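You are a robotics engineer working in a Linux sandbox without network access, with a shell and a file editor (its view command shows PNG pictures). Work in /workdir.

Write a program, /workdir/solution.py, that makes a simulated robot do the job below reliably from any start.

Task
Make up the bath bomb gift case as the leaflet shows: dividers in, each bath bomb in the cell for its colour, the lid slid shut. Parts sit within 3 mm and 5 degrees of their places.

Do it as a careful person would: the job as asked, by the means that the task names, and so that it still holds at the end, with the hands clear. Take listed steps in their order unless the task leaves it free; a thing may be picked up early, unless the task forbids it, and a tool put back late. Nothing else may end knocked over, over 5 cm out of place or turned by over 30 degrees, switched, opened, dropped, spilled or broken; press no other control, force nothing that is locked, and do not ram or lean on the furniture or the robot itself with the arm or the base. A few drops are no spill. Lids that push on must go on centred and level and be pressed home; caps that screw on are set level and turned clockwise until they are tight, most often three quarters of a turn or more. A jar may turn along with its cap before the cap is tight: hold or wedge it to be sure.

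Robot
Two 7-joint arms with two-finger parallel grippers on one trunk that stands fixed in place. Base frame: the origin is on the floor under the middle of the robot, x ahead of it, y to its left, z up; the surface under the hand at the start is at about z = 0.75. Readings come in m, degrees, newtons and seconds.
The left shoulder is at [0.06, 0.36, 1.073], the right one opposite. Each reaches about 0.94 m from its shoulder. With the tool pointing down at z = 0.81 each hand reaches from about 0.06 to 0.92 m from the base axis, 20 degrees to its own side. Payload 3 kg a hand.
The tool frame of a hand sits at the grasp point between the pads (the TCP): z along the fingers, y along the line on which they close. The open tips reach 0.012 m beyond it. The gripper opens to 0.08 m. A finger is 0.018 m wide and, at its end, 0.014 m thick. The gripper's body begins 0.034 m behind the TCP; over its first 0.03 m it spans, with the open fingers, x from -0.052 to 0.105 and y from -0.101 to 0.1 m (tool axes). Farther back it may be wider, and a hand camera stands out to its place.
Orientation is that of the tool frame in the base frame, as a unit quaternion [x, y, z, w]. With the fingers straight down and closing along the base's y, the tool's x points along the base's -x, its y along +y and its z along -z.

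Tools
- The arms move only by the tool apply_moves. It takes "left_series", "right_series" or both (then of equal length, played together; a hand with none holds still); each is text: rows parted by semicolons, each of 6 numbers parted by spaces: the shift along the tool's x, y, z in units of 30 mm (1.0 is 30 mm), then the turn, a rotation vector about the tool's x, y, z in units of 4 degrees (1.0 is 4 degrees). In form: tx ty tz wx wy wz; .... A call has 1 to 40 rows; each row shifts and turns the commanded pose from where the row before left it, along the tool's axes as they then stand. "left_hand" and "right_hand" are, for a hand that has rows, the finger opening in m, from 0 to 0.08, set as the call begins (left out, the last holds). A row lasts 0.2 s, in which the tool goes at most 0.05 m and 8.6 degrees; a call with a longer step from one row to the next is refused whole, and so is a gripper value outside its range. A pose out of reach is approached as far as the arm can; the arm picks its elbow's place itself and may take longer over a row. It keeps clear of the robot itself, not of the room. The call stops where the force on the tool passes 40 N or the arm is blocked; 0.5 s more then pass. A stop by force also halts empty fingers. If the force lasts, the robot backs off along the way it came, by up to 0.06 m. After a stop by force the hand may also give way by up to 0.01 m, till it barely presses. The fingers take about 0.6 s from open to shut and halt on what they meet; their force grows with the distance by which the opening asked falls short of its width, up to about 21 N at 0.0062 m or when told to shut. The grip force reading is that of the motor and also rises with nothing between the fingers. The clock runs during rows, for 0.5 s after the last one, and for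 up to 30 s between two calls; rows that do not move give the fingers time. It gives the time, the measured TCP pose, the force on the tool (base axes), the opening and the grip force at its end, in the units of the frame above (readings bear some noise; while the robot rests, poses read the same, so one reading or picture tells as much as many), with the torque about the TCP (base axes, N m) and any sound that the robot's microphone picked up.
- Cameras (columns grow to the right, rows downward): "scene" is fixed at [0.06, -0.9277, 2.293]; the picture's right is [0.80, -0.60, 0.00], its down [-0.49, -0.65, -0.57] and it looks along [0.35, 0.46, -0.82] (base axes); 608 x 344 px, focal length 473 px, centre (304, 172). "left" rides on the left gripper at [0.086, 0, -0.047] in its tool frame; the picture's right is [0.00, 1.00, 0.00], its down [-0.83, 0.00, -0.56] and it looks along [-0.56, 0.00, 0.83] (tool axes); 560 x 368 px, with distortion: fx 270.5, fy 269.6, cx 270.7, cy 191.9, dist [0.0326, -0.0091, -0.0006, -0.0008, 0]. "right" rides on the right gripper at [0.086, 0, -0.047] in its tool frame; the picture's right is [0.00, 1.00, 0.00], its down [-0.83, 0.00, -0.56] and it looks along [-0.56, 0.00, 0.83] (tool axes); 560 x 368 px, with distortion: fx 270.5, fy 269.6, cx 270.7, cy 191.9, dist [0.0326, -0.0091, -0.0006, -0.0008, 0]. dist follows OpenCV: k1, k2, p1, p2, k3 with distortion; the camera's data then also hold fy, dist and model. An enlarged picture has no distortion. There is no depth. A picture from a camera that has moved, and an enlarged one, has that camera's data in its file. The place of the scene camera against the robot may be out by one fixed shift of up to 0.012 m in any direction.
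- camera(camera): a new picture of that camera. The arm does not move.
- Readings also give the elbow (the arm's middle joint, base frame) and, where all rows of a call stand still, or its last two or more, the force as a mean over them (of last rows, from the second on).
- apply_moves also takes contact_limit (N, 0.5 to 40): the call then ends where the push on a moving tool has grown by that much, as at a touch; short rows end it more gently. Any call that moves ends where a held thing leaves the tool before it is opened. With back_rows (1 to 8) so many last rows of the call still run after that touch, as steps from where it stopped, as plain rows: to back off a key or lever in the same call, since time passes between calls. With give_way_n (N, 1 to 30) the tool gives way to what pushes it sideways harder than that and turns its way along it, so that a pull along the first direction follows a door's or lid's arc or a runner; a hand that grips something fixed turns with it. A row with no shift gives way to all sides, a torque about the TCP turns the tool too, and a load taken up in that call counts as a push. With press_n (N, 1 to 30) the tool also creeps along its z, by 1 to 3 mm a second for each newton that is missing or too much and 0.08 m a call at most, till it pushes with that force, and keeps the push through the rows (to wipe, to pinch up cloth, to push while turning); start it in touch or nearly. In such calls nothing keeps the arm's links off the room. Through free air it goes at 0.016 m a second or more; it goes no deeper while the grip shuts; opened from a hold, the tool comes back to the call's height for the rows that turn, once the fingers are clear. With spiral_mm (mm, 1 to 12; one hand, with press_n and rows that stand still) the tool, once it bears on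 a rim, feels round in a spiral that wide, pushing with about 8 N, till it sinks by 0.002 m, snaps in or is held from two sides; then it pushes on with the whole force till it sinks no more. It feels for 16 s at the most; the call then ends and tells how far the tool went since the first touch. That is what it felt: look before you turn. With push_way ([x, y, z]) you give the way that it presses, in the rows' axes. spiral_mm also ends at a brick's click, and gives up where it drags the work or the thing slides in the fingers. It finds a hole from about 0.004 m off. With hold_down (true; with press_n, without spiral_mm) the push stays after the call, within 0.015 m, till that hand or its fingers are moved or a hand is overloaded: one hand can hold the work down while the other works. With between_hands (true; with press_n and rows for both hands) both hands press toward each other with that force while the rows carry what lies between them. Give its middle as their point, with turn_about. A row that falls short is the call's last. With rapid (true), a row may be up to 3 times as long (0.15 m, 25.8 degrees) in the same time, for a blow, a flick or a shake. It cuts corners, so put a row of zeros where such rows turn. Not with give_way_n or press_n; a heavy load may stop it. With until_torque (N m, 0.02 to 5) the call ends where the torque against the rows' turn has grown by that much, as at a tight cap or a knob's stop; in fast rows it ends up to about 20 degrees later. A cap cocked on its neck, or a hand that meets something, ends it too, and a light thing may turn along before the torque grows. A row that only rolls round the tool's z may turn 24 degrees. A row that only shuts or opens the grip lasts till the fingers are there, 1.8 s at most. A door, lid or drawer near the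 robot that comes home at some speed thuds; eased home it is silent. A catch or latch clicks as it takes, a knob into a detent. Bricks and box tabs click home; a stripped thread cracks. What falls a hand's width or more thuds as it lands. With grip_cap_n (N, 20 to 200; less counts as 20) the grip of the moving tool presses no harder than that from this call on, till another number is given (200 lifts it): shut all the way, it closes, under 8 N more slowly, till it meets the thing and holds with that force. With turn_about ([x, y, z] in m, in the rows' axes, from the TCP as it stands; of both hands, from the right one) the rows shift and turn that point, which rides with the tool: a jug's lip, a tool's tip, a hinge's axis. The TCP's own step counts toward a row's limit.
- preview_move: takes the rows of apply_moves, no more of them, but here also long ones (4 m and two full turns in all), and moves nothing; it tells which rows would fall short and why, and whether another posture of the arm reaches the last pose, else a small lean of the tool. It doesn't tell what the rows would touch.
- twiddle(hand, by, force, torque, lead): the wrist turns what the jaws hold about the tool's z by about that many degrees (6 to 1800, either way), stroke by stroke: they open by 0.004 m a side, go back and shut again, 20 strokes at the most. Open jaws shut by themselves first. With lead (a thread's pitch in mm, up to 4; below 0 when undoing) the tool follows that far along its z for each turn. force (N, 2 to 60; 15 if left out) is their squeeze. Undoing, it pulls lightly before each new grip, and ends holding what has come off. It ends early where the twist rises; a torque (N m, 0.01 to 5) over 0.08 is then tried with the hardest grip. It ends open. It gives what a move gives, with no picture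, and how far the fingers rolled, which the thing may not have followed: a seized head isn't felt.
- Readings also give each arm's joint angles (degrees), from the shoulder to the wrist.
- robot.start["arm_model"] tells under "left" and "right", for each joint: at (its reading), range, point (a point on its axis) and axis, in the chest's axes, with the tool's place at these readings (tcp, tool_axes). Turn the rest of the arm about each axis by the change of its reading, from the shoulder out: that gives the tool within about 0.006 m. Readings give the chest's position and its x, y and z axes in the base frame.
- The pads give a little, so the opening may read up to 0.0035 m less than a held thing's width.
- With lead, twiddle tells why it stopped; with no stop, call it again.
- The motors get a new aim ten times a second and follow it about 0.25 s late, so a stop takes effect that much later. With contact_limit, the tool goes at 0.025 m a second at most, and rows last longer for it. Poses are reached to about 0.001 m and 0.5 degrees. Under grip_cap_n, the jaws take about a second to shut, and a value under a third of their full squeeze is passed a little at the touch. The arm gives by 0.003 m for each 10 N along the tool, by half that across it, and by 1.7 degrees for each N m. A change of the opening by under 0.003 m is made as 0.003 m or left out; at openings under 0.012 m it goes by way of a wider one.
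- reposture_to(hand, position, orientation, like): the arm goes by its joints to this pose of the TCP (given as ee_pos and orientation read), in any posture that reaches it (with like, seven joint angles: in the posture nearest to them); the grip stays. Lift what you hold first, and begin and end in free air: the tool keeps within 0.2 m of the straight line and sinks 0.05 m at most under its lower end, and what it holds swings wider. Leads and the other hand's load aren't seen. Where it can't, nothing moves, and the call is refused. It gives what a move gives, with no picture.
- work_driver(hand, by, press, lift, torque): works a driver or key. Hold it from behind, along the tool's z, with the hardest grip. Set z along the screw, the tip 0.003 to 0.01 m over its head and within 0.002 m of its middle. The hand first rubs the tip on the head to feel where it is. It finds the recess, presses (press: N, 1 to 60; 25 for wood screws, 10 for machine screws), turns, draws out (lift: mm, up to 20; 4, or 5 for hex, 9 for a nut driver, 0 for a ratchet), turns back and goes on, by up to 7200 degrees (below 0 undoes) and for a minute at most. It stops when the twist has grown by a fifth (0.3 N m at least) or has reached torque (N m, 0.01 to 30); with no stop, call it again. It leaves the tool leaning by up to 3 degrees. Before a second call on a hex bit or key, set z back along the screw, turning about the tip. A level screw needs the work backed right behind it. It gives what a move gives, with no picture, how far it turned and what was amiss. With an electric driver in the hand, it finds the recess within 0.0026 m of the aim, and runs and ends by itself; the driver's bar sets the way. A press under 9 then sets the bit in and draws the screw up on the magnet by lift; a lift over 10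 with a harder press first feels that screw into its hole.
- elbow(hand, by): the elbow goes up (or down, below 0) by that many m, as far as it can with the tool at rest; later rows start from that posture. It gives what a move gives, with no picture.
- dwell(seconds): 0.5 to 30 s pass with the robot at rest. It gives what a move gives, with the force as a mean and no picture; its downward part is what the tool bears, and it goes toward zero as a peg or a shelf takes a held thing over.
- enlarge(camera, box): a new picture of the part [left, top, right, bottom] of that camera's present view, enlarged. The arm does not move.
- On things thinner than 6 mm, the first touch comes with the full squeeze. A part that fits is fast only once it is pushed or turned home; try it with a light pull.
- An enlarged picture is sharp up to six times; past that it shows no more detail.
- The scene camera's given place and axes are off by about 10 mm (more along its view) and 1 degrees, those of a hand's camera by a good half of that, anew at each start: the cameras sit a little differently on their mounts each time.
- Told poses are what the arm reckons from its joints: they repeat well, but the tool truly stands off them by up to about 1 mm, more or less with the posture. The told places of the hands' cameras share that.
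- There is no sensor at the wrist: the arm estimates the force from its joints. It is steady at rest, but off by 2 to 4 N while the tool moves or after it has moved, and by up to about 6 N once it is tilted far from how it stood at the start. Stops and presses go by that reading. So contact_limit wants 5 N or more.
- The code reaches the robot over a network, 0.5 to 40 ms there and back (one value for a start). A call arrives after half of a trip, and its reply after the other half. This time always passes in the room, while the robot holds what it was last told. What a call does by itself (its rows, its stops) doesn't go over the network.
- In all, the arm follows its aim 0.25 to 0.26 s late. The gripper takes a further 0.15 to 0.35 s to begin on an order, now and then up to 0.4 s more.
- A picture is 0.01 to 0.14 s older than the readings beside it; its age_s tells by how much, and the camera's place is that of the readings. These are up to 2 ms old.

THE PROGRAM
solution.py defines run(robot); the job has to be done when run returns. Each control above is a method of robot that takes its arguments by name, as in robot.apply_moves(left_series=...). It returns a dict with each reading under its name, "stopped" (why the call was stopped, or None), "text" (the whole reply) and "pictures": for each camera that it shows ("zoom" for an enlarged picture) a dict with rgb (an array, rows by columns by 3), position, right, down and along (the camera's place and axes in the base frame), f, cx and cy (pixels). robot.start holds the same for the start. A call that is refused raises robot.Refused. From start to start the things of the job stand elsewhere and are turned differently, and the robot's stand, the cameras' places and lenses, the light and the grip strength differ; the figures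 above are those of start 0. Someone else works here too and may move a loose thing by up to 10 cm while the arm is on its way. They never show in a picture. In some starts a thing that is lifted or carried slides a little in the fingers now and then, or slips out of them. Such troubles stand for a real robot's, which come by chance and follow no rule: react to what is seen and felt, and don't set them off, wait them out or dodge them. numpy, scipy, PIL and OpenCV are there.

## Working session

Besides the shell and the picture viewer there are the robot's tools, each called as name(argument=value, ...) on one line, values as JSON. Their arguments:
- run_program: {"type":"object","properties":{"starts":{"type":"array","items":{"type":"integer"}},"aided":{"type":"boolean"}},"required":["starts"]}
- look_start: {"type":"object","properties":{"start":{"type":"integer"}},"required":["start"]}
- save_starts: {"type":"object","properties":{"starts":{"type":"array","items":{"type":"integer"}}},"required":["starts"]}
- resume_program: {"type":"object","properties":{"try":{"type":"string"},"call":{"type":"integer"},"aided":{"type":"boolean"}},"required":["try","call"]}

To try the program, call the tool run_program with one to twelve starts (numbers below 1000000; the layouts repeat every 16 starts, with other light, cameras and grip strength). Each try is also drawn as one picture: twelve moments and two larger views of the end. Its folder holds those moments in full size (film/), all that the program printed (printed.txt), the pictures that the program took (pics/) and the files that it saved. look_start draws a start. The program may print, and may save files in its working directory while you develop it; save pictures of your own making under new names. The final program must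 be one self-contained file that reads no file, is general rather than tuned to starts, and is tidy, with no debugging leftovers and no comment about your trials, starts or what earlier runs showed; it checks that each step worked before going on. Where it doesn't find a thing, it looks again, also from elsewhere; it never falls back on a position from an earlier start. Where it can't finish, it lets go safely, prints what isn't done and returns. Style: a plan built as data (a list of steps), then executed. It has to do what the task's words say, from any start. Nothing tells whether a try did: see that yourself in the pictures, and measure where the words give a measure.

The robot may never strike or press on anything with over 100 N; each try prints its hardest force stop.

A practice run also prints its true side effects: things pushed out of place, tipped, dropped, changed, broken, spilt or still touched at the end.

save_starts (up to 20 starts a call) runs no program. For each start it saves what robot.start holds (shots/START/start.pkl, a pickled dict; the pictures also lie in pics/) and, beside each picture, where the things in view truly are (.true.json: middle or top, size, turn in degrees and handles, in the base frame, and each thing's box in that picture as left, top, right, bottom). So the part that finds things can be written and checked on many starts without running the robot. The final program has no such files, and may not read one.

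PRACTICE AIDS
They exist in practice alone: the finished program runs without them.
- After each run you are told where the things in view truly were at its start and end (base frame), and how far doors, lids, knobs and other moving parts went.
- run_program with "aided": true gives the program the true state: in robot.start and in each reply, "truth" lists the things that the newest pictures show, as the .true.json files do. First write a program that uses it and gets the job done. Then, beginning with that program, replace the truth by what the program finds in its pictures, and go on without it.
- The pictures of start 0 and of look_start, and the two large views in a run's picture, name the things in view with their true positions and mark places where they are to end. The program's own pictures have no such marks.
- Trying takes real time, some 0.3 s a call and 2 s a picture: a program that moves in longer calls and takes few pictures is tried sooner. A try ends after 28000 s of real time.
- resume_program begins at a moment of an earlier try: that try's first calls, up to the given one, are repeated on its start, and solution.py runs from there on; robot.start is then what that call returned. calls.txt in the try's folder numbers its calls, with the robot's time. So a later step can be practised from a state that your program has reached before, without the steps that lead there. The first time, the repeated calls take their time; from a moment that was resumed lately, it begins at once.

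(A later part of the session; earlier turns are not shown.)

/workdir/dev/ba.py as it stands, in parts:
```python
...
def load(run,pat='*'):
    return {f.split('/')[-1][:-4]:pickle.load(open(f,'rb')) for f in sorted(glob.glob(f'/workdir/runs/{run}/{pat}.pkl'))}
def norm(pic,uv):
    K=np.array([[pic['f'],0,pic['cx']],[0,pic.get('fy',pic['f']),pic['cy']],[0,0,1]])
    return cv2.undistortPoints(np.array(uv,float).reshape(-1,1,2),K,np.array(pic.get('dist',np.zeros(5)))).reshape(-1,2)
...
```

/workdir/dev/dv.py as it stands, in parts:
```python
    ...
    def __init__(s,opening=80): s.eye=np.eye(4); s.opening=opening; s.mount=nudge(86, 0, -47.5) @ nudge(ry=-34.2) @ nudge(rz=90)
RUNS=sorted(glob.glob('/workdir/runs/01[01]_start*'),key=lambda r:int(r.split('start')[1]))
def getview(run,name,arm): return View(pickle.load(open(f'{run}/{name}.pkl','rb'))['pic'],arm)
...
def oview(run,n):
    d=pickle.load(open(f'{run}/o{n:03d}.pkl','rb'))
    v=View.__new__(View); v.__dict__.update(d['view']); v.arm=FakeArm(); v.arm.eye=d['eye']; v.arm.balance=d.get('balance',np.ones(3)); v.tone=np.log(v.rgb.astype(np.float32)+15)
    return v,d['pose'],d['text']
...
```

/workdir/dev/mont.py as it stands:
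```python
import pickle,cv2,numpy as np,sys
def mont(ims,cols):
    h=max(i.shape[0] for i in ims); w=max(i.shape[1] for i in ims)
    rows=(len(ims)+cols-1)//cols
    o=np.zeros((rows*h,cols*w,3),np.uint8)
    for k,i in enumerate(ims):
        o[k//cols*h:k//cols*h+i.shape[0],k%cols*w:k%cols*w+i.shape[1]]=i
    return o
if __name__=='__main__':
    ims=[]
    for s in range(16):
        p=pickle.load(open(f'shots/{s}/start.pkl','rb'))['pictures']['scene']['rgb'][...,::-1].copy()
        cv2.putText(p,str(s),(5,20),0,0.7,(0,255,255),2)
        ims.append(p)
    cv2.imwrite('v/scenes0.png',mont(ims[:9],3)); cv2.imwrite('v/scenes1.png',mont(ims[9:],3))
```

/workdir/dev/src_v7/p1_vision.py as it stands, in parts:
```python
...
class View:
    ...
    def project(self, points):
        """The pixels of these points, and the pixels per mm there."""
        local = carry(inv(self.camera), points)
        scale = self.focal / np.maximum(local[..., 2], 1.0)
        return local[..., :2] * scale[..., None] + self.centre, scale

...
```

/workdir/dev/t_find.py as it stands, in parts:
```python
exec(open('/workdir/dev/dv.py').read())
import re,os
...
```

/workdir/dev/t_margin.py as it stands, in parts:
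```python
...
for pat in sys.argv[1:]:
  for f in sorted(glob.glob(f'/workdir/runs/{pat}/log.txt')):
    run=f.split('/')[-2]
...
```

run_program(starts=[400,401,402,403,404,405,406,407,408,409,410,411])

```text
start 400: the program ran to its end; ended at 495 s after 375 calls; force stops 0; side effects: none; picture: runs/048_start400/film.png
truly, at the start (base frame, m): wooden gift case middle [0.753, -0.115, 0.781], turned -90.0 degrees; long divider middle [0.769, 0.165, 0.77], turned -90.0 degrees; short divider middle [0.825, 0.165, 0.77], turned -90.0 degrees; long divider middle [0.741, 0.165, 0.77], turned -90.0 degrees; short divider middle [0.797, 0.165, 0.77], turned -90.0 degrees; pink bath bomb middle [0.585, -0.283, 0.78], turned -90.0 degrees; pink bath bomb middle [0.584, -0.349, 0.78], turned -90.0 degrees; yellow bath bomb middle [0.584, -0.415, 0.78], turned -90.0 degrees; blue bath bomb middle [0.651, -0.283, 0.78], turned -90.0 degrees; yellow bath bomb middle [0.65, -0.349, 0.78], turned -90.0 degrees; pink bath bomb middle [0.65, -0.415, 0.78], turned -90.0 degrees; blue bath bomb middle [0.717, -0.283, 0.78], turned -90.0 degrees; blue bath bomb middle [0.716, -0.415, 0.78], turned 153.0 degrees; yellow bath bomb middle [0.689, -0.52, 0.772], turned 134.0 degrees; sliding lid middle [0.625, 0.168, 0.782], turned -90.0 degrees; white kit tray middle [0.65, -0.349, 0.759], turned -90.0 degrees
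truly, at the end (base frame, m): wooden gift case middle [0.675, -0.114, 0.781], turned -90.0 degrees; long divider middle [0.647, -0.114, 0.771], turned -90.0 degrees; short divider middle [0.675, -0.082, 0.771], turned 0.0 degrees; long divider middle [0.704, -0.114, 0.771], turned -90.0 degrees; short divider middle [0.675, -0.145, 0.771], turned 0.0 degrees; pink bath bomb middle [0.732, -0.115, 0.777], turned -125.0 degrees; pink bath bomb middle [0.619, -0.052, 0.777], turned -60.0 degrees; yellow bath bomb middle [0.618, -0.114, 0.777], turned -89.0 degrees; blue bath bomb middle [0.675, -0.114, 0.777], turned -155.0 degrees; yellow bath bomb middle [0.675, -0.051, 0.777], turned -89.0 degrees; pink bath bomb middle [0.676, -0.178, 0.777], turned -60.0 degrees; blue bath bomb middle [0.732, -0.051, 0.777], turned -89.0 degrees; blue bath bomb middle [0.619, -0.176, 0.777], turned 154.0 degrees; yellow bath bomb middle [0.731, -0.177, 0.777], turned 134.0 degrees; sliding lid middle [0.675, -0.113, 0.813], turned -90.0 degrees; white kit tray middle [0.65, -0.347, 0.759], turned -90.0 degrees

start 401: the program ran to its end; ended at 532 s after 396 calls; force stops 0; side effects: none; picture: runs/048_start401/film.png
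truly, at the start (base frame, m): wooden gift case middle [0.662, 0.092, 0.781], turned -92.0 degrees; long divider middle [0.716, 0.358, 0.77], turned -93.0 degrees; short divider middle [0.771, 0.355, 0.77], turned -93.0 degrees; long divider middle [0.688, 0.359, 0.77], turned -93.0 degrees; short divider middle [0.743, 0.357, 0.77], turned -93.0 degrees; pink bath bomb middle [0.513, -0.076, 0.78], turned -92.0 degrees; pink bath bomb middle [0.511, -0.142, 0.78], turned -92.0 degrees; yellow bath bomb middle [0.508, -0.208, 0.78], turned -92.0 degrees; blue bath bomb middle [0.579, -0.078, 0.78], turned -92.0 degrees; yellow bath bomb middle [0.576, -0.144, 0.78], turned -92.0 degrees; pink bath bomb middle [0.567, -0.289, 0.772], turned -28.0 degrees; blue bath bomb middle [0.645, -0.081, 0.78], turned -92.0 degrees; blue bath bomb middle [0.642, -0.147, 0.78], turned -92.0 degrees; yellow bath bomb middle [0.64, -0.213, 0.78], turned -92.0 degrees; sliding lid middle [0.572, 0.367, 0.782], turned -93.0 degrees; white kit tray middle [0.576, -0.144, 0.759], turned -92.0 degrees
truly, at the end (base frame, m): wooden gift case middle [0.613, 0.092, 0.781], turned -90.0 degrees; long divider middle [0.585, 0.092, 0.771], turned -90.0 degrees; short divider middle [0.613, 0.124, 0.771], turned 0.0 degrees; long divider middle [0.641, 0.092, 0.771], turned -90.0 degrees; short divider middle [0.613, 0.061, 0.771], turned 0.0 degrees; pink bath bomb middle [0.669, 0.093, 0.777], turned -117.0 degrees; pink bath bomb middle [0.557, 0.155, 0.777], turned -122.0 degrees; yellow bath bomb middle [0.67, 0.031, 0.777], turned -92.0 degrees; blue bath bomb middle [0.613, 0.093, 0.777], turned -117.0 degrees; yellow bath bomb middle [0.612, 0.155, 0.777], turned -92.0 degrees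; pink bath bomb middle [0.613, 0.029, 0.777], turned -28.0 degrees; blue bath bomb middle [0.669, 0.155, 0.777], turned -67.0 degrees; blue bath bomb middle [0.557, 0.029, 0.777], turned -117.0 degrees; yellow bath bomb middle [0.556, 0.092, 0.777], turned -91.0 degrees; sliding lid middle [0.612, 0.094, 0.813], turned -90.0 degrees; grey kit tray middle [0.597, 0.362, 0.761], turned -93.0 degrees

start 402: the program ran to its end; ended at 527 s after 397 calls; force stops 0; side effects: none; picture: runs/048_start402/film.png
truly, at the start (base frame, m): wooden gift case middle [0.76, 0.016, 0.781], turned -88.0 degrees; long divider middle [0.769, 0.265, 0.77], turned -90.0 degrees; short divider middle [0.825, 0.265, 0.77], turned -90.0 degrees; long divider middle [0.741, 0.265, 0.77], turned -90.0 degrees; short divider middle [0.797, 0.265, 0.77], turned -90.0 degrees; pink bath bomb middle [0.603, -0.179, 0.78], turned -89.0 degrees; pink bath bomb middle [0.605, -0.245, 0.78], turned -89.0 degrees; yellow bath bomb middle [0.606, -0.31, 0.78], turned -89.0 degrees; blue bath bomb middle [0.669, -0.177, 0.78], turned -89.0 degrees; yellow bath bomb middle [0.616, -0.412, 0.772], turned 32.0 degrees; pink bath bomb middle [0.734, -0.409, 0.772], turned -75.0 degrees; blue bath bomb middle [0.735, -0.175, 0.78], turned -89.0 degrees; blue bath bomb middle [0.737, -0.241, 0.78], turned -89.0 degrees; yellow bath bomb middle [0.738, -0.307, 0.78], turned -89.0 degrees; sliding lid middle [0.625, 0.267, 0.782], turned -90.0 degrees; white kit tray middle [0.671, -0.243, 0.759], turned -89.0 degrees
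truly, at the end (base frame, m): wooden gift case middle [0.671, 0.016, 0.781], turned -90.0 degrees; long divider middle [0.643, 0.016, 0.771], turned -90.0 degrees; short divider middle [0.67, 0.047, 0.771], turned 0.0 degrees; long divider middle [0.699, 0.016, 0.771], turned -90.0 degrees; short divider middle [0.671, -0.015, 0.771], turned 0.0 degrees; pink bath bomb middle [0.728, 0.016, 0.777], turned -58.0 degrees; pink bath bomb middle [0.614, 0.078, 0.777], turned -58.0 degrees; yellow bath bomb middle [0.615, 0.016, 0.777], turned -88.0 degrees; blue bath bomb middle [0.671, 0.016, 0.777], turned -89.0 degrees; yellow bath bomb middle [0.727, -0.046, 0.777], turned 32.0 degrees; pink bath bomb middle [0.672, -0.046, 0.777], turned -74.0 degrees; blue bath bomb middle [0.727, 0.079, 0.777], turned -49.0 degrees; blue bath bomb middle [0.615, -0.046, 0.777], turned -94.0 degrees; yellow bath bomb middle [0.672, 0.079, 0.777], turned -89.0 degrees; sliding lid middle [0.67, 0.018, 0.813], turned -90.0 degrees; grey kit tray middle [0.649, 0.265, 0.761], turned -90.0 degrees

start 403: the program ran to its end; ended at 500 s after 370 calls; force stops 0; side effects: none; picture: runs/048_start403/film.png
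truly, at the start (base frame, m): wooden gift case middle [0.7, 0.05, 0.781], turned -90.0 degrees; long divider middle [0.763, 0.339, 0.77], turned -81.0 degrees; short divider middle [0.818, 0.348, 0.77], turned -81.0 degrees; long divider middle [0.735, 0.334, 0.77], turned -81.0 degrees; short divider middle [0.791, 0.343, 0.77], turned -81.0 degrees; pink bath bomb middle [0.562, -0.115, 0.78], turned -95.0 degrees; pink bath bomb middle [0.556, -0.181, 0.78], turned -95.0 degrees; yellow bath bomb middle [0.549, -0.247, 0.78], turned -95.0 degrees; blue bath bomb middle [0.627, -0.121, 0.78], turned -95.0 degrees; yellow bath bomb middle [0.621, -0.187, 0.78], turned -95.0 degrees; pink bath bomb middle [0.618, -0.338, 0.772], turned -9.0 degrees; blue bath bomb middle [0.693, -0.128, 0.78], turned -95.0 degrees; blue bath bomb middle [0.687, -0.193, 0.78], turned -95.0 degrees; yellow bath bomb middle [0.681, -0.259, 0.78], turned -95.0 degrees; sliding lid middle [0.621, 0.318, 0.782], turned -81.0 degrees; white kit tray middle [0.621, -0.187, 0.759], turned -95.0 degrees
truly, at the end (base frame, m): wooden gift case middle [0.646, 0.049, 0.781], turned -89.0 degrees; long divider middle [0.618, 0.048, 0.771], turned -89.0 degrees; short divider middle [0.646, 0.08, 0.771], turned 1.0 degrees; long divider middle [0.674, 0.049, 0.771], turned -89.0 degrees; short divider middle [0.646, 0.018, 0.771], turned 1.0 degrees; pink bath bomb middle [0.703, 0.05, 0.777], turned -120.0 degrees; pink bath bomb middle [0.589, 0.111, 0.777], turned -126.0 degrees; yellow bath bomb middle [0.703, -0.013, 0.777], turned -95.0 degrees; blue bath bomb middle [0.646, 0.049, 0.777], turned -115.0 degrees; yellow bath bomb middle [0.645, 0.112, 0.777], turned -96.0 degrees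; pink bath bomb middle [0.647, -0.013, 0.777], turned -9.0 degrees; blue bath bomb middle [0.703, 0.112, 0.777], turned -115.0 degrees; blue bath bomb middle [0.591, -0.014, 0.777], turned -115.0 degrees; yellow bath bomb middle [0.589, 0.048, 0.777], turned -95.0 degrees; sliding lid middle [0.645, 0.05, 0.813], turned -89.0 degrees; grey kit tray middle [0.649, 0.324, 0.761], turned -80.0 degrees

start 404: the program ran to its end; ended at 528 s after 384 calls; force stops 0; side effects: none; picture: runs/048_start404/film.png
truly, at the start (base frame, m): wooden gift case middle [0.727, 0.113, 0.781], turned -105.0 degrees; long divider middle [0.776, 0.397, 0.77], turned -91.0 degrees; short divider middle [0.832, 0.396, 0.77], turned -91.0 degrees; long divider middle [0.748, 0.398, 0.77], turned -91.0 degrees; short divider middle [0.804, 0.396, 0.77], turned -91.0 degrees; pink bath bomb middle [0.591, -0.081, 0.78], turned -87.0 degrees; pink bath bomb middle [0.595, -0.147, 0.78], turned -87.0 degrees; yellow bath bomb middle [0.599, -0.212, 0.78], turned -87.0 degrees; blue bath bomb middle [0.657, -0.077, 0.78], turned -87.0 degrees; yellow bath bomb middle [0.629, -0.312, 0.772], turned 105.0 degrees; pink bath bomb middle [0.665, -0.208, 0.78], turned -87.0 degrees; blue bath bomb middle [0.723, -0.073, 0.78], turned -87.0 degrees; blue bath bomb middle [0.727, -0.139, 0.78], turned -87.0 degrees; yellow bath bomb middle [0.748, -0.31, 0.772], turned -159.0 degrees; sliding lid middle [0.632, 0.403, 0.782], turned -91.0 degrees; white kit tray middle [0.661, -0.143, 0.759], turned -87.0 degrees
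truly, at the end (base frame, m): wooden gift case middle [0.598, 0.114, 0.781], turned -88.0 degrees; long divider middle [0.57, 0.113, 0.771], turned -88.0 degrees; short divider middle [0.597, 0.145, 0.771], turned 2.0 degrees; long divider middle [0.627, 0.115, 0.771], turned -88.0 degrees; short divider middle [0.599, 0.083, 0.771], turned 2.0 degrees; pink bath bomb middle [0.656, 0.116, 0.777], turned -60.0 degrees; pink bath bomb middle [0.54, 0.174, 0.777], turned -54.0 degrees; yellow bath bomb middle [0.596, 0.176, 0.777], turned -84.0 degrees; blue bath bomb middle [0.599, 0.114, 0.777], turned -85.0 degrees; yellow bath bomb middle [0.543, 0.111, 0.777], turned 108.0 degrees; pink bath bomb middle [0.6, 0.051, 0.777], turned -84.0 degrees; blue bath bomb middle [0.653, 0.178, 0.777], turned -79.0 degrees; blue bath bomb middle [0.545, 0.05, 0.777], turned -85.0 degrees; yellow bath bomb middle [0.657, 0.053, 0.777], turned -157.0 degrees; sliding lid middle [0.599, 0.115, 0.813], turned -88.0 degrees; grey kit tray middle [0.657, 0.399, 0.761], turned -90.0 degrees

start 405: the program ran to its end; ended at 513 s after 387 calls; force stops 0; side effects: none; picture: runs/048_start405/film.png
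truly, at the start (base frame, m): wooden gift case middle [0.724, 0.061, 0.781], turned -90.0 degrees; long divider middle [0.773, 0.333, 0.77], turned -88.0 degrees; short divider middle [0.829, 0.334, 0.77], turned -88.0 degrees; long divider middle [0.745, 0.332, 0.77], turned -88.0 degrees; short divider middle [0.801, 0.333, 0.77], turned -88.0 degrees; pink bath bomb middle [0.593, -0.12, 0.78], turned -94.0 degrees; pink bath bomb middle [0.589, -0.186, 0.78], turned -94.0 degrees; yellow bath bomb middle [0.585, -0.252, 0.78], turned -94.0 degrees; blue bath bomb middle [0.659, -0.124, 0.78], turned -94.0 degrees; yellow bath bomb middle [0.655, -0.19, 0.78], turned -94.0 degrees; pink bath bomb middle [0.715, -0.358, 0.772], turned -122.0 degrees; blue bath bomb middle [0.725, -0.128, 0.78], turned -94.0 degrees; blue bath bomb middle [0.72, -0.194, 0.78], turned -94.0 degrees; yellow bath bomb middle [0.716, -0.26, 0.78], turned -94.0 degrees; sliding lid middle [0.629, 0.331, 0.782], turned -88.0 degrees; grey kit tray middle [0.689, 0.33, 0.761], turned -88.0 degrees
truly, at the end (base frame, m): wooden gift case middle [0.64, 0.061, 0.781], turned -89.0 degrees; long divider middle [0.611, 0.06, 0.771], turned -89.0 degrees; short divider middle [0.639, 0.092, 0.771], turned 1.0 degrees; long divider middle [0.668, 0.061, 0.771], turned -89.0 degrees; short divider middle [0.64, 0.029, 0.771], turned 1.0 degrees; pink bath bomb middle [0.696, 0.061, 0.777], turned -118.0 degrees; pink bath bomb middle [0.582, 0.123, 0.777], turned -118.0 degrees; yellow bath bomb middle [0.583, 0.06, 0.777], turned -93.0 degrees; blue bath bomb middle [0.64, 0.061, 0.777], turned -118.0 degrees; yellow bath bomb middle [0.639, 0.123, 0.777], turned -93.0 degrees; pink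 bath bomb middle [0.64, -0.002, 0.777], turned -122.0 degrees; blue bath bomb middle [0.695, 0.124, 0.777], turned -57.0 degrees; blue bath bomb middle [0.584, -0.002, 0.777], turned -118.0 degrees; yellow bath bomb middle [0.697, -0.002, 0.777], turned -93.0 degrees; sliding lid middle [0.639, 0.062, 0.813], turned -89.0 degrees; grey kit tray middle [0.654, 0.33, 0.761], turned -88.0 degrees

start 406: the program ran to its end; ended at 529 s after 412 calls; force stops 0; side effects: none; picture: runs/048_start406/film.png
truly, at the start (base frame, m): wooden gift case middle [0.595, -0.041, 0.781], turned -91.0 degrees; long divider middle [0.676, 0.214, 0.77], turned -89.0 degrees; short divider middle [0.732, 0.215, 0.77], turned -89.0 degrees; long divider middle [0.648, 0.214, 0.77], turned -89.0 degrees; short divider middle [0.704, 0.215, 0.77], turned -89.0 degrees; pink bath bomb middle [0.492, -0.227, 0.78], turned -87.0 degrees; pink bath bomb middle [0.495, -0.292, 0.78], turned -87.0 degrees; yellow bath bomb middle [0.498, -0.358, 0.78], turned -87.0 degrees; blue bath bomb middle [0.558, -0.223, 0.78], turned -87.0 degrees; yellow bath bomb middle [0.573, -0.473, 0.772], turned 66.0 degrees; pink bath bomb middle [0.564, -0.355, 0.78], turned -87.0 degrees; blue bath bomb middle [0.624, -0.22, 0.78], turned -87.0 degrees; blue bath bomb middle [0.627, -0.286, 0.78], turned -87.0 degrees; yellow bath bomb middle [0.63, -0.352, 0.78], turned -87.0 degrees; sliding lid middle [0.532, 0.214, 0.782], turned -89.0 degrees; white kit tray middle [0.561, -0.289, 0.759], turned -87.0 degrees
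truly, at the end (base frame, m): wooden gift case middle [0.596, -0.042, 0.781], turned -92.0 degrees; long divider middle [0.567, -0.042, 0.771], turned -92.0 degrees; short divider middle [0.597, -0.011, 0.771], turned -2.0 degrees; long divider middle [0.624, -0.043, 0.771], turned -92.0 degrees; short divider middle [0.594, -0.074, 0.771], turned -2.0 degrees; pink bath bomb middle [0.653, -0.044, 0.777], turned -64.0 degrees; pink bath bomb middle [0.541, 0.022, 0.777], turned -59.0 degrees; yellow bath bomb middle [0.538, -0.041, 0.777], turned -89.0 degrees; blue bath bomb middle [0.655, 0.019, 0.777], turned -89.0 degrees; yellow bath bomb middle [0.65, -0.107, 0.777], turned 64.0 degrees; pink bath bomb middle [0.595, -0.105, 0.777], turned -90.0 degrees; blue bath bomb middle [0.596, -0.043, 0.777], turned -64.0 degrees; blue bath bomb middle [0.537, -0.103, 0.777], turned -64.0 degrees; yellow bath bomb middle [0.598, 0.02, 0.777], turned -89.0 degrees; sliding lid middle [0.596, -0.041, 0.813], turned -92.0 degrees; white kit tray middle [0.562, -0.287, 0.759], turned -87.0 degrees

start 407: the program ran to its end; ended at 526 s after 398 calls; force stops 0; side effects: none; picture: runs/048_start407/film.png
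truly, at the start (base frame, m): wooden gift case middle [0.724, 0.069, 0.781], turned -75.0 degrees; long divider middle [0.767, 0.352, 0.77], turned -87.0 degrees; short divider middle [0.823, 0.355, 0.77], turned -87.0 degrees; long divider middle [0.739, 0.351, 0.77], turned -87.0 degrees; short divider middle [0.795, 0.354, 0.77], turned -87.0 degrees; pink bath bomb middle [0.579, -0.134, 0.78], turned -90.0 degrees; pink bath bomb middle [0.579, -0.2, 0.78], turned -90.0 degrees; yellow bath bomb middle [0.579, -0.266, 0.78], turned -90.0 degrees; blue bath bomb middle [0.645, -0.134, 0.78], turned -90.0 degrees; yellow bath bomb middle [0.645, -0.2, 0.78], turned -90.0 degrees; pink bath bomb middle [0.645, -0.266, 0.78], turned -90.0 degrees; blue bath bomb middle [0.711, -0.134, 0.78], turned -90.0 degrees; blue bath bomb middle [0.689, -0.369, 0.772], turned 100.0 degrees; yellow bath bomb middle [0.711, -0.266, 0.78], turned -90.0 degrees; sliding lid middle [0.623, 0.347, 0.782], turned -87.0 degrees; white kit tray middle [0.645, -0.2, 0.759], turned -90.0 degrees
truly, at the end (base frame, m): wooden gift case middle [0.632, 0.068, 0.781], turned -90.0 degrees; long divider middle [0.604, 0.068, 0.771], turned -90.0 degrees; short divider middle [0.632, 0.1, 0.771], turned 0.0 degrees; long divider middle [0.66, 0.069, 0.771], turned -90.0 degrees; short divider middle [0.632, 0.038, 0.771], turned 0.0 degrees; pink bath bomb middle [0.689, 0.069, 0.777], turned -50.0 degrees; pink bath bomb middle [0.576, 0.131, 0.777], turned -60.0 degrees; yellow bath bomb middle [0.575, 0.068, 0.777], turned -90.0 degrees; blue bath bomb middle [0.633, 0.068, 0.777], turned -50.0 degrees; yellow bath bomb middle [0.632, 0.131, 0.777], turned -90.0 degrees; pink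 bath bomb middle [0.633, 0.007, 0.777], turned -59.0 degrees; blue bath bomb middle [0.688, 0.132, 0.777], turned -59.0 degrees; blue bath bomb middle [0.576, 0.005, 0.777], turned 100.0 degrees; yellow bath bomb middle [0.688, 0.007, 0.777], turned -89.0 degrees; sliding lid middle [0.631, 0.07, 0.813], turned -90.0 degrees; grey kit tray middle [0.649, 0.347, 0.761], turned -87.0 degrees

start 408: the program ran to its end; ended at 508 s after 361 calls; force stops 0; side effects: none; picture: runs/048_start408/film.png
truly, at the start (base frame, m): wooden gift case middle [0.781, 0.014, 0.781], turned -90.0 degrees; long divider middle [0.817, 0.261, 0.77], turned -89.0 degrees; short divider middle [0.873, 0.262, 0.77], turned -89.0 degrees; long divider middle [0.789, 0.26, 0.77], turned -89.0 degrees; short divider middle [0.845, 0.261, 0.77], turned -89.0 degrees; pink bath bomb middle [0.619, -0.164, 0.78], turned -91.0 degrees; pink bath bomb middle [0.618, -0.23, 0.78], turned -91.0 degrees; yellow bath bomb middle [0.618, -0.296, 0.78], turned -91.0 degrees; blue bath bomb middle [0.685, -0.164, 0.78], turned -91.0 degrees; yellow bath bomb middle [0.68, -0.418, 0.772], turned -125.0 degrees; pink bath bomb middle [0.797, -0.415, 0.772], turned 44.0 degrees; blue bath bomb middle [0.751, -0.165, 0.78], turned -91.0 degrees; blue bath bomb middle [0.75, -0.231, 0.78], turned -91.0 degrees; yellow bath bomb middle [0.75, -0.297, 0.78], turned -91.0 degrees; sliding lid middle [0.673, 0.261, 0.782], turned -89.0 degrees; grey kit tray middle [0.733, 0.26, 0.761], turned -89.0 degrees
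truly, at the end (base frame, m): wooden gift case middle [0.685, -0.01, 0.781], turned -90.0 degrees; long divider middle [0.656, -0.01, 0.771], turned -90.0 degrees; short divider middle [0.685, 0.022, 0.771], turned 0.0 degrees; long divider middle [0.713, -0.009, 0.771], turned -90.0 degrees; short divider middle [0.685, -0.041, 0.771], turned 0.0 degrees; pink bath bomb middle [0.741, -0.01, 0.777], turned -150.0 degrees; pink bath bomb middle [0.627, 0.053, 0.777], turned -120.0 degrees; yellow bath bomb middle [0.628, -0.01, 0.777], turned -91.0 degrees; blue bath bomb middle [0.685, -0.009, 0.777], turned -125.0 degrees; yellow bath bomb middle [0.742, -0.072, 0.777], turned -124.0 degrees; pink bath bomb middle [0.685, -0.072, 0.777], turned 45.0 degrees; blue bath bomb middle [0.741, 0.054, 0.777], turned -125.0 degrees; blue bath bomb middle [0.628, -0.072, 0.777], turned -56.0 degrees; yellow bath bomb middle [0.684, 0.054, 0.777], turned -91.0 degrees; sliding lid middle [0.685, -0.008, 0.813], turned -90.0 degrees; grey kit tray middle [0.699, 0.259, 0.761], turned -89.0 degrees
bring the case within reach: the left hand met something on its way down

start 409: the program ran to its end; ended at 552 s after 428 calls; force stops 0; side effects: none; picture: runs/048_start409/film.png
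truly, at the start (base frame, m): wooden gift case middle [0.761, 0.091, 0.781], turned -84.0 degrees; long divider middle [0.815, 0.35, 0.77], turned -92.0 degrees; short divider middle [0.871, 0.348, 0.77], turned -92.0 degrees; long divider middle [0.787, 0.351, 0.77], turned -92.0 degrees; short divider middle [0.843, 0.349, 0.77], turned -92.0 degrees; pink bath bomb middle [0.625, -0.13, 0.78], turned -85.0 degrees; pink bath bomb middle [0.631, -0.195, 0.78], turned -85.0 degrees; yellow bath bomb middle [0.637, -0.261, 0.78], turned -85.0 degrees; blue bath bomb middle [0.691, -0.124, 0.78], turned -85.0 degrees; yellow bath bomb middle [0.697, -0.189, 0.78], turned -85.0 degrees; pink bath bomb middle [0.703, -0.255, 0.78], turned -85.0 degrees; blue bath bomb middle [0.757, -0.118, 0.78], turned -85.0 degrees; blue bath bomb middle [0.763, -0.184, 0.78], turned -85.0 degrees; yellow bath bomb middle [0.708, -0.367, 0.772], turned 83.0 degrees; sliding lid middle [0.671, 0.358, 0.782], turned -92.0 degrees; white kit tray middle [0.697, -0.189, 0.759], turned -85.0 degrees
truly, at the end (base frame, m): wooden gift case middle [0.615, 0.09, 0.781], turned -90.0 degrees; long divider middle [0.587, 0.09, 0.771], turned -90.0 degrees; short divider middle [0.615, 0.121, 0.771], turned 0.0 degrees; long divider middle [0.643, 0.09, 0.771], turned -90.0 degrees; short divider middle [0.614, 0.058, 0.771], turned 0.0 degrees; pink bath bomb middle [0.672, 0.09, 0.777], turned -60.0 degrees; pink bath bomb middle [0.559, 0.153, 0.777], turned -59.0 degrees; yellow bath bomb middle [0.558, 0.09, 0.777], turned -85.0 degrees; blue bath bomb middle [0.615, 0.089, 0.777], turned -60.0 degrees; yellow bath bomb middle [0.615, 0.153, 0.777], turned -85.0 degrees; pink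 bath bomb middle [0.615, 0.027, 0.777], turned -60.0 degrees; blue bath bomb middle [0.671, 0.152, 0.777], turned -65.0 degrees; blue bath bomb middle [0.559, 0.028, 0.777], turned -85.0 degrees; yellow bath bomb middle [0.672, 0.027, 0.777], turned 82.0 degrees; sliding lid middle [0.615, 0.091, 0.813], turned -90.0 degrees; grey kit tray middle [0.696, 0.353, 0.761], turned -92.0 degrees

start 410: the program ran to its end; ended at 530 s after 395 calls; force stops 0; side effects: none; picture: runs/048_start410/film.png
truly, at the start (base frame, m): wooden gift case middle [0.802, -0.096, 0.781], turned -92.0 degrees; long divider middle [0.869, 0.165, 0.77], turned -90.0 degrees; short divider middle [0.925, 0.165, 0.77], turned -90.0 degrees; long divider middle [0.841, 0.165, 0.77], turned -90.0 degrees; short divider middle [0.897, 0.165, 0.77], turned -90.0 degrees; pink bath bomb middle [0.648, -0.281, 0.78], turned -89.0 degrees; pink bath bomb middle [0.649, -0.347, 0.78], turned -89.0 degrees; yellow bath bomb middle [0.651, -0.413, 0.78], turned -89.0 degrees; blue bath bomb middle [0.714, -0.28, 0.78], turned -89.0 degrees; yellow bath bomb middle [0.715, -0.346, 0.78], turned -89.0 degrees; pink bath bomb middle [0.725, -0.493, 0.772], turned -154.0 degrees; blue bath bomb middle [0.78, -0.278, 0.78], turned -89.0 degrees; blue bath bomb middle [0.781, -0.344, 0.78], turned -89.0 degrees; yellow bath bomb middle [0.849, -0.512, 0.772], turned 169.0 degrees; sliding lid middle [0.725, 0.168, 0.782], turned -90.0 degrees; white kit tray middle [0.715, -0.346, 0.759], turned -89.0 degrees
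truly, at the end (base frame, m): wooden gift case middle [0.688, -0.098, 0.781], turned -89.0 degrees; long divider middle [0.659, -0.098, 0.771], turned -89.0 degrees; short divider middle [0.688, -0.067, 0.771], turned 1.0 degrees; long divider middle [0.717, -0.098, 0.771], turned -89.0 degrees; short divider middle [0.688, -0.13, 0.771], turned 1.0 degrees; pink bath bomb middle [0.744, -0.098, 0.777], turned -118.0 degrees; pink bath bomb middle [0.631, -0.037, 0.777], turned -58.0 degrees; yellow bath bomb middle [0.632, -0.099, 0.777], turned -88.0 degrees; blue bath bomb middle [0.688, -0.099, 0.777], turned -64.0 degrees; yellow bath bomb middle [0.687, -0.036, 0.777], turned -88.0 degrees; pink bath bomb middle [0.688, -0.161, 0.777], turned -154.0 degrees; blue bath bomb middle [0.745, -0.035, 0.777], turned -63.0 degrees; blue bath bomb middle [0.633, -0.161, 0.777], turned -88.0 degrees; yellow bath bomb middle [0.746, -0.16, 0.777], turned 169.0 degrees; sliding lid middle [0.687, -0.097, 0.813], turned -89.0 degrees; white kit tray middle [0.717, -0.341, 0.759], turned -89.0 degrees

start 411: the program ran to its end; ended at 492 s after 365 calls; force stops 0; side effects: none; picture: runs/048_start411/film.png
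truly, at the start (base frame, m): wooden gift case middle [0.596, 0.107, 0.781], turned -84.0 degrees; long divider middle [0.669, 0.365, 0.77], turned -90.0 degrees; short divider middle [0.725, 0.365, 0.77], turned -90.0 degrees; long divider middle [0.641, 0.365, 0.77], turned -90.0 degrees; short divider middle [0.697, 0.365, 0.77], turned -90.0 degrees; pink bath bomb middle [0.479, -0.084, 0.78], turned -90.0 degrees; pink bath bomb middle [0.479, -0.15, 0.78], turned -90.0 degrees; yellow bath bomb middle [0.479, -0.216, 0.78], turned -90.0 degrees; blue bath bomb middle [0.545, -0.084, 0.78], turned -90.0 degrees; yellow bath bomb middle [0.545, -0.15, 0.78], turned -90.0 degrees; pink bath bomb middle [0.545, -0.216, 0.78], turned -90.0 degrees; blue bath bomb middle [0.611, -0.084, 0.78], turned -90.0 degrees; blue bath bomb middle [0.611, -0.15, 0.78], turned -90.0 degrees; yellow bath bomb middle [0.639, -0.302, 0.772], turned 48.0 degrees; sliding lid middle [0.525, 0.367, 0.782], turned -90.0 degrees; grey kit tray middle [0.585, 0.365, 0.761], turned -90.0 degrees
truly, at the end (base frame, m): wooden gift case middle [0.596, 0.107, 0.781], turned -83.0 degrees; long divider middle [0.568, 0.104, 0.771], turned -83.0 degrees; short divider middle [0.592, 0.139, 0.771], turned 7.0 degrees; long divider middle [0.624, 0.111, 0.771], turned -83.0 degrees; short divider middle [0.6, 0.077, 0.771], turned 7.0 degrees; pink bath bomb middle [0.653, 0.114, 0.777], turned -113.0 degrees; pink bath bomb middle [0.532, 0.163, 0.777], turned -113.0 degrees; yellow bath bomb middle [0.541, 0.101, 0.777], turned -83.0 degrees; blue bath bomb middle [0.646, 0.177, 0.777], turned -128.0 degrees; yellow bath bomb middle [0.588, 0.17, 0.777], turned -83.0 degrees; pink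 bath bomb middle [0.604, 0.046, 0.777], turned -53.0 degrees; blue bath bomb middle [0.596, 0.108, 0.777], turned -144.0 degrees; blue bath bomb middle [0.547, 0.039, 0.777], turned -83.0 degrees; yellow bath bomb middle [0.659, 0.053, 0.777], turned 55.0 degrees; sliding lid middle [0.595, 0.109, 0.813], turned -83.0 degrees; grey kit tray middle [0.552, 0.365, 0.761], turned -90.0 degrees
```

```bash
cd /workdir && ls runs/048_start400 runs/048_start400/film | head -40; cat runs/048_start408/printed.txt; cat > dev/check48.py <<'EOF'
import numpy as np
# case x,y,turn | long,short,long,short (x,y,z,turn) | bombs colour,x,y | lid x,y,z,turn
D={
400:((675,-114,-90),[(647,-114,-90),(675,-82,0),(704,-114,-90),(675,-145,0)],[('p',732,-115),('p',619,-52),('y',618,-114),('b',675,-114),('y',675,-51),('p',676,-178),('b',732,-51),('b',619,-176),('y',731,-177)],(675,-113,-90)),
401:((613,92,-90),[(585,92,-90),(613,124,0),(641,92,-90),(613,61,0)],[('p',669,93),('p',557,155),('y',670,31),('b',613,93),('y',612,155),('p',613,29),('b',669,155),('b',557,29),('y',556,92)],(612,94,-90)),
402:((671,16,-90),[(643,16,-90),(670,47,0),(699,16,-90),(671,-15,0)],[('p',728,16),('p',614,78),('y',615,16),('b',671,16),('y',727,-46),('p',672,-46),('b',727,79),('b',615,-46),('y',672,79)],(670,18,-90)),
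403:((646,49,-89),[(618,48,-89),(646,80,1),(674,49,-89),(646,18,1)],[('p',703,50),('p',589,111),('y',703,-13),('b',646,49),('y',645,112),('p',647,-13),('b',703,112),('b',591,-14),('y',589,48)],(645,50,-89)),
404:((598,114,-88),[(570,113,-88),(597,145,2),(627,115,-88),(599,83,2)],[('p',656,116),('p',540,174),('y',596,176),('b',599,114),('y',543,111),('p',600,51),('b',653,178),('b',545,50),('y',657,53)],(599,115,-88)),
405:((640,61,-89),[(611,60,-89),(639,92,1),(668,61,-89),(640,29,1)],[('p',696,61),('p',582,123),('y',583,60),('b',640,61),('y',639,123),('p',640,-2),('b',695,124),('b',584,-2),('y',697,-2)],(639,62,-89)),
406:((596,-42,-92),[(567,-42,-92),(597,-11,-2),(624,-43,-92),(594,-74,-2)],[('p',653,-44),('p',541,22),('y',538,-41),('b',655,19),('y',650,-107),('p',595,-105),('b',596,-43),('b',537,-103),('y',598,20)],(596,-41,-92)),
407:((632,68,-90),[(604,68,-90),(632,100,0),(660,69,-90),(632,38,0)],[('p',689,69),('p',576,131),('y',575,68),('b',633,68),('y',632,131),('p',633,7),('b',688,132),('b',576,5),('y',688,7)],(631,70,-90)),
408:((685,-10,-90),[(656,-10,-90),(685,22,0),(713,-9,-90),(685,-41,0)],[('p',741,-10),('p',627,53),('y',628,-10),('b',685,-9),('y',742,-72),('p',685,-72),('b',741,54),('b',628,-72),('y',684,54)],(685,-8,-90)),
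409:((615,90,-90),[(587,90,-90),(615,121,0),(643,90,-90),(614,58,0)],[('p',672,90),('p',559,153),('y',558,90),('b',615,89),('y',615,153),('p',615,27),('b',671,152),('b',559,28),('y',672,27)],(615,91,-90)),
410:((688,-98,-89),[(659,-98,-89),(688,-67,1),(717,-98,-89),(688,-130,1)],[('p',744,-98),('p',631,-37),('y',632,-99),('b',688,-99),('y',687,-36),('p',688,-161),('b',745,-35),('b',633,-161),('y',746,-160)],(687,-97,-89)),
411:((596,107,-83),[(568,104,-83),(592,139,7),(624,111,-83),(600,77,7)],[('p',653,114),('p',532,163),('y',541,101),('b',646,177),('y',588,170),('p',604,46),('b',596,108),('b',547,39),('y',659,53)],(595,109,-83))}
C={'p':{(1,0),(-1,1),(0,-1)},'b':{(0,0),(1,1),(-1,-1)},'y':{(0,1),(-1,0),(1,-1)}}
for s,(c,dv,bs,lid) in D.items():
    a=np.radians(c[2]+90); R=np.array([[np.cos(a),np.sin(a)],[-np.sin(a),np.cos(a)]])
    L=lambda x,y:R@(np.array([x,y])-c[:2])
    de=max(np.linalg.norm(L(*d[:2])-g) for d,g in zip(dv,[(-28.25,0),(0,31.25),(28.25,0),(0,-31.25)]))
    cells=[(k,tuple(np.round(L(x,y)/(56.5,62.5)).astype(int))) for k,x,y in bs]
    be=max(np.linalg.norm(L(x,y)-np.array(cell)*(56.5,62.5)) for (k,x,y),(_,cell) in zip(bs,cells))
    print(s,'dividers %.1f'%de,'colours',all(cell in C[k] for k,cell in cells) and len({c for _,c in cells})==9,'bombs %.1f'%be,'lid',L(*lid[:2]).round(1),'turns',max(abs((d[2]-c[2]+45)%90-45) for d in dv+[lid]))
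EOF
python3 dev/check48.py
```

```text
runs/048_start400:
calls.txt
film
film.png
pics
printed.txt
solution.py

runs/048_start400/film:
00_0s.png
01_31s.png
02_59s.png
03_86s.png
04_115s.png
05_144s.png
06_173s.png
07_217s.png
08_273s.png
09_338s.png
10_418s.png
11_495s.png
bring the case within reach: the left hand met something on its way down
400 dividers 0.8 colours True bombs 1.8 lid [0. 1.] turns 0
401 dividers 0.8 colours True bombs 1.6 lid [-1.  2.] turns 0
402 dividers 1.0 colours True bombs 1.1 lid [-1.  2.] turns 0
403 dividers 0.6 colours True bombs 1.7 lid [-1.  1.] turns 0
404 dividers 0.8 colours True bombs 1.8 lid [1. 1.] turns 0
405 dividers 0.9 colours True bombs 1.6 lid [-1.  1.] turns 0
406 dividers 1.2 colours True bombs 1.8 lid [-0.  1.] turns 0
407 dividers 1.2 colours True bombs 1.8 lid [-1.  2.] turns 0
408 dividers 1.0 colours True bombs 1.8 lid [0. 2.] turns 0
409 dividers 1.2 colours True bombs 1.0 lid [0. 1.] turns 0
410 dividers 0.9 colours True bombs 1.7 lid [-1.  1.] turns 0
411 dividers 1.0 colours True bombs 1.9 lid [-0.7  2.1] turns 0
```

```bash
cd /workdir && python3 - <<'EOF'
import glob,cv2,numpy as np
ims=[]
for s in range(400,412):
    P=sorted(glob.glob(f'runs/048_start{s}/pics/*.png'))
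    im=cv2.imread(P[-1]) if P else np.zeros((280,420,3),np.uint8)
    print(s,len(P),P[-1].split('/')[-1] if P else None)
    im=cv2.resize(im[::-1,::-1],(420,276)); cv2.putText(im,str(s),(4,18),0,0.6,(0,255,255),2); ims.append(im)
cv2.imwrite('v/a.png',np.vstack([np.hstack(ims[i:i+3]) for i in range(0,12,3)]))
EOF
```

```text
400 154 416_zoom.png
401 163 439_zoom.png
402 164 439_zoom.png
403 150 412_zoom.png
404 157 427_zoom.png
405 159 429_zoom.png
406 170 456_zoom.png
407 164 440_zoom.png
408 145 402_zoom.png
409 179 471_zoom.png
410 161 437_zoom.png
411 152 406_zoom.png
```

View /workdir/v/a.png

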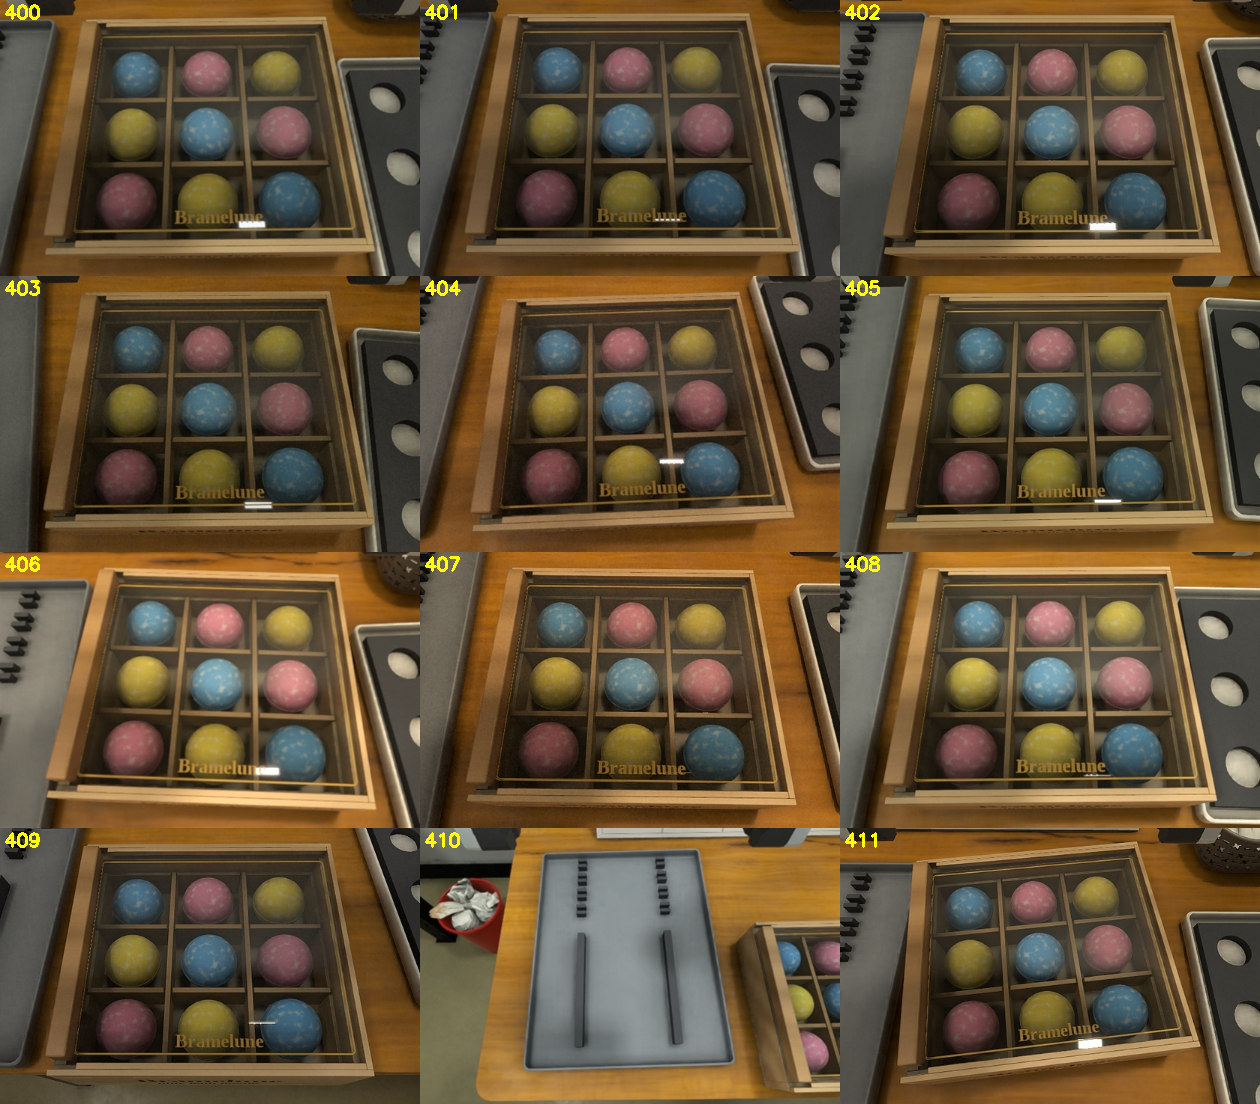

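```bash
cd /workdir && python3 - <<'EOF'
import cv2,numpy as np,glob
a=cv2.imread(sorted(glob.glob('runs/048_start409/film/*.png'))[-1])
b=cv2.imread('runs/048_start409/pics/471_zoom.png')[::-1,::-1]
print(a.shape,b.shape)
b=cv2.resize(b,(int(b.shape[1]*a.shape[0]/b.shape[0]),a.shape[0]))
cv2.imwrite('v/a.png',np.hstack([a,b]))
EOF
python3 - <<'EOF'
import json
for s in range(16):
    d=json.load(open(f'/workdir/shots/{s}/pics/000_scene.true.json'))
    print(s,[(t['name'],t['centre'],t['size'],t['yaw']) for t in d['things'] if any(k in t['name'] for k in ('table','bench','desk','case','grey'))])
EOF
```

```text
(400, 640, 3) (369, 560, 3)
0 [('wooden gift case', [0.753, -0.115, 0.781], [0.206, 0.188, 0.063], -90.0)]
1 [('wooden gift case', [0.662, 0.092, 0.781], [0.206, 0.188, 0.063], -92.0), ('grey kit tray', [0.632, 0.362, 0.761], [0.25, 0.32, 0.022], -93.0)]
2 [('wooden gift case', [0.76, 0.016, 0.781], [0.206, 0.188, 0.063], -88.0), ('grey kit tray', [0.685, 0.265, 0.761], [0.25, 0.32, 0.022], -90.0)]
3 [('wooden gift case', [0.7, 0.05, 0.781], [0.206, 0.188, 0.063], -90.0)]
4 [('wooden gift case', [0.727, 0.113, 0.781], [0.206, 0.188, 0.063], -105.0), ('grey kit tray', [0.692, 0.399, 0.761], [0.25, 0.32, 0.022], -91.0)]
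5 [('wooden gift case', [0.724, 0.061, 0.781], [0.206, 0.188, 0.063], -90.0)]
6 [('wooden gift case', [0.595, -0.041, 0.781], [0.206, 0.188, 0.063], -91.0)]
7 [('wooden gift case', [0.724, 0.069, 0.781], [0.206, 0.188, 0.063], -75.0), ('grey kit tray', [0.683, 0.348, 0.761], [0.25, 0.32, 0.022], -87.0)]
8 [('wooden gift case', [0.781, 0.014, 0.781], [0.206, 0.188, 0.063], -90.0)]
9 [('wooden gift case', [0.761, 0.091, 0.781], [0.206, 0.188, 0.063], -84.0)]
10 [('wooden gift case', [0.802, -0.096, 0.781], [0.206, 0.188, 0.063], -92.0)]
11 [('wooden gift case', [0.596, 0.107, 0.781], [0.206, 0.188, 0.063], -84.0)]
12 [('wooden gift case', [0.707, 0.049, 0.781], [0.206, 0.188, 0.063], -93.0)]
13 [('wooden gift case', [0.59, 0.109, 0.781], [0.206, 0.188, 0.063], -89.0), ('grey kit tray', [0.581, 0.366, 0.761], [0.25, 0.32, 0.022], -89.0)]
14 [('wooden gift case', [0.732, -0.101, 0.781], [0.206, 0.188, 0.063], -98.0)]
15 [('wooden gift case', [0.71, -0.096, 0.781], [0.206, 0.188, 0.063], -93.0), ('grey kit tray', [0.684, 0.193, 0.761], [0.25, 0.32, 0.022], -87.0)]
```

View /workdir/v/a.png

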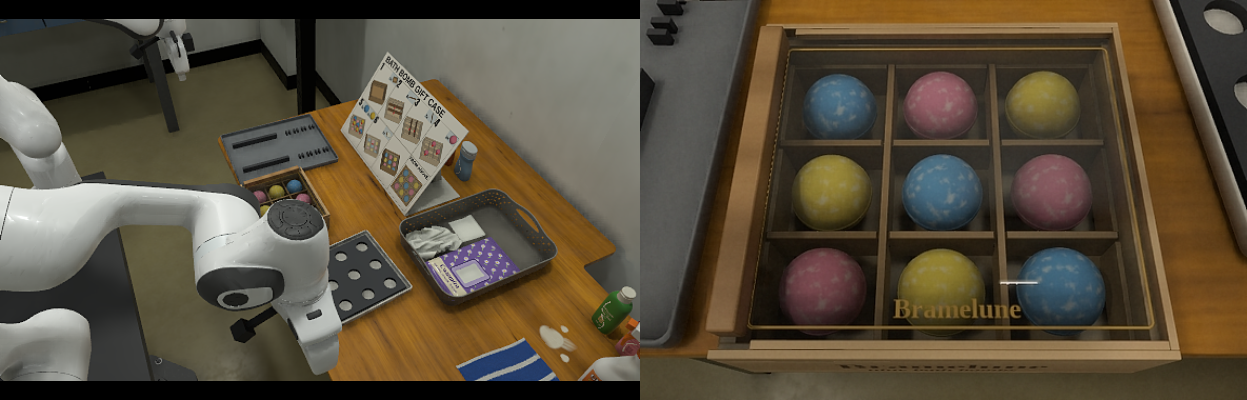

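```bash
cd /workdir && python3 - <<'EOF'
import json,cv2,numpy as np,glob,pickle,sys
sys.path.insert(0,'dev')
exec(open('dev/dv.py').read())
ims=[]
for run in ('047_start329','047_start324','046_start10','047_start328'):
    r='/workdir/runs/'+run
    txt=open(r+'/log.txt').read()
    import re
    n=int(re.findall(r'lid shut.*#(\d+)',txt)[-1])
    v,pose,text=oview(r,n)
    xs=np.arange(640,470,-0.5); ys=np.arange(pose[1,3]+170,pose[1,3]-170,-0.5)
    X,Y=np.meshgrid(xs,ys,indexing='ij'); P=np.dstack([X,Y,np.full_like(X,750)])
    px=v.project(P)[0].astype(np.float32)
    im=cv2.remap(v.rgb[...,::-1].copy(),px,None,cv2.INTER_CUBIC)
    for x in range(480,640,20):
        row=int((640-x)*2); cv2.line(im,(0,row),(20,row),(0,255,255),1); cv2.putText(im,str(x),(22,row+4),0,0.4,(0,255,255),1)
    cv2.putText(im,run+' case x %.0f'%pose[0,3],(200,16),0,0.55,(0,255,255),1)
    ims.append(im[:, :680])
cv2.imwrite('v/a.png',np.vstack([np.hstack(ims[:2]),np.hstack(ims[2:])]))
EOF
```

```text
(no output)
```

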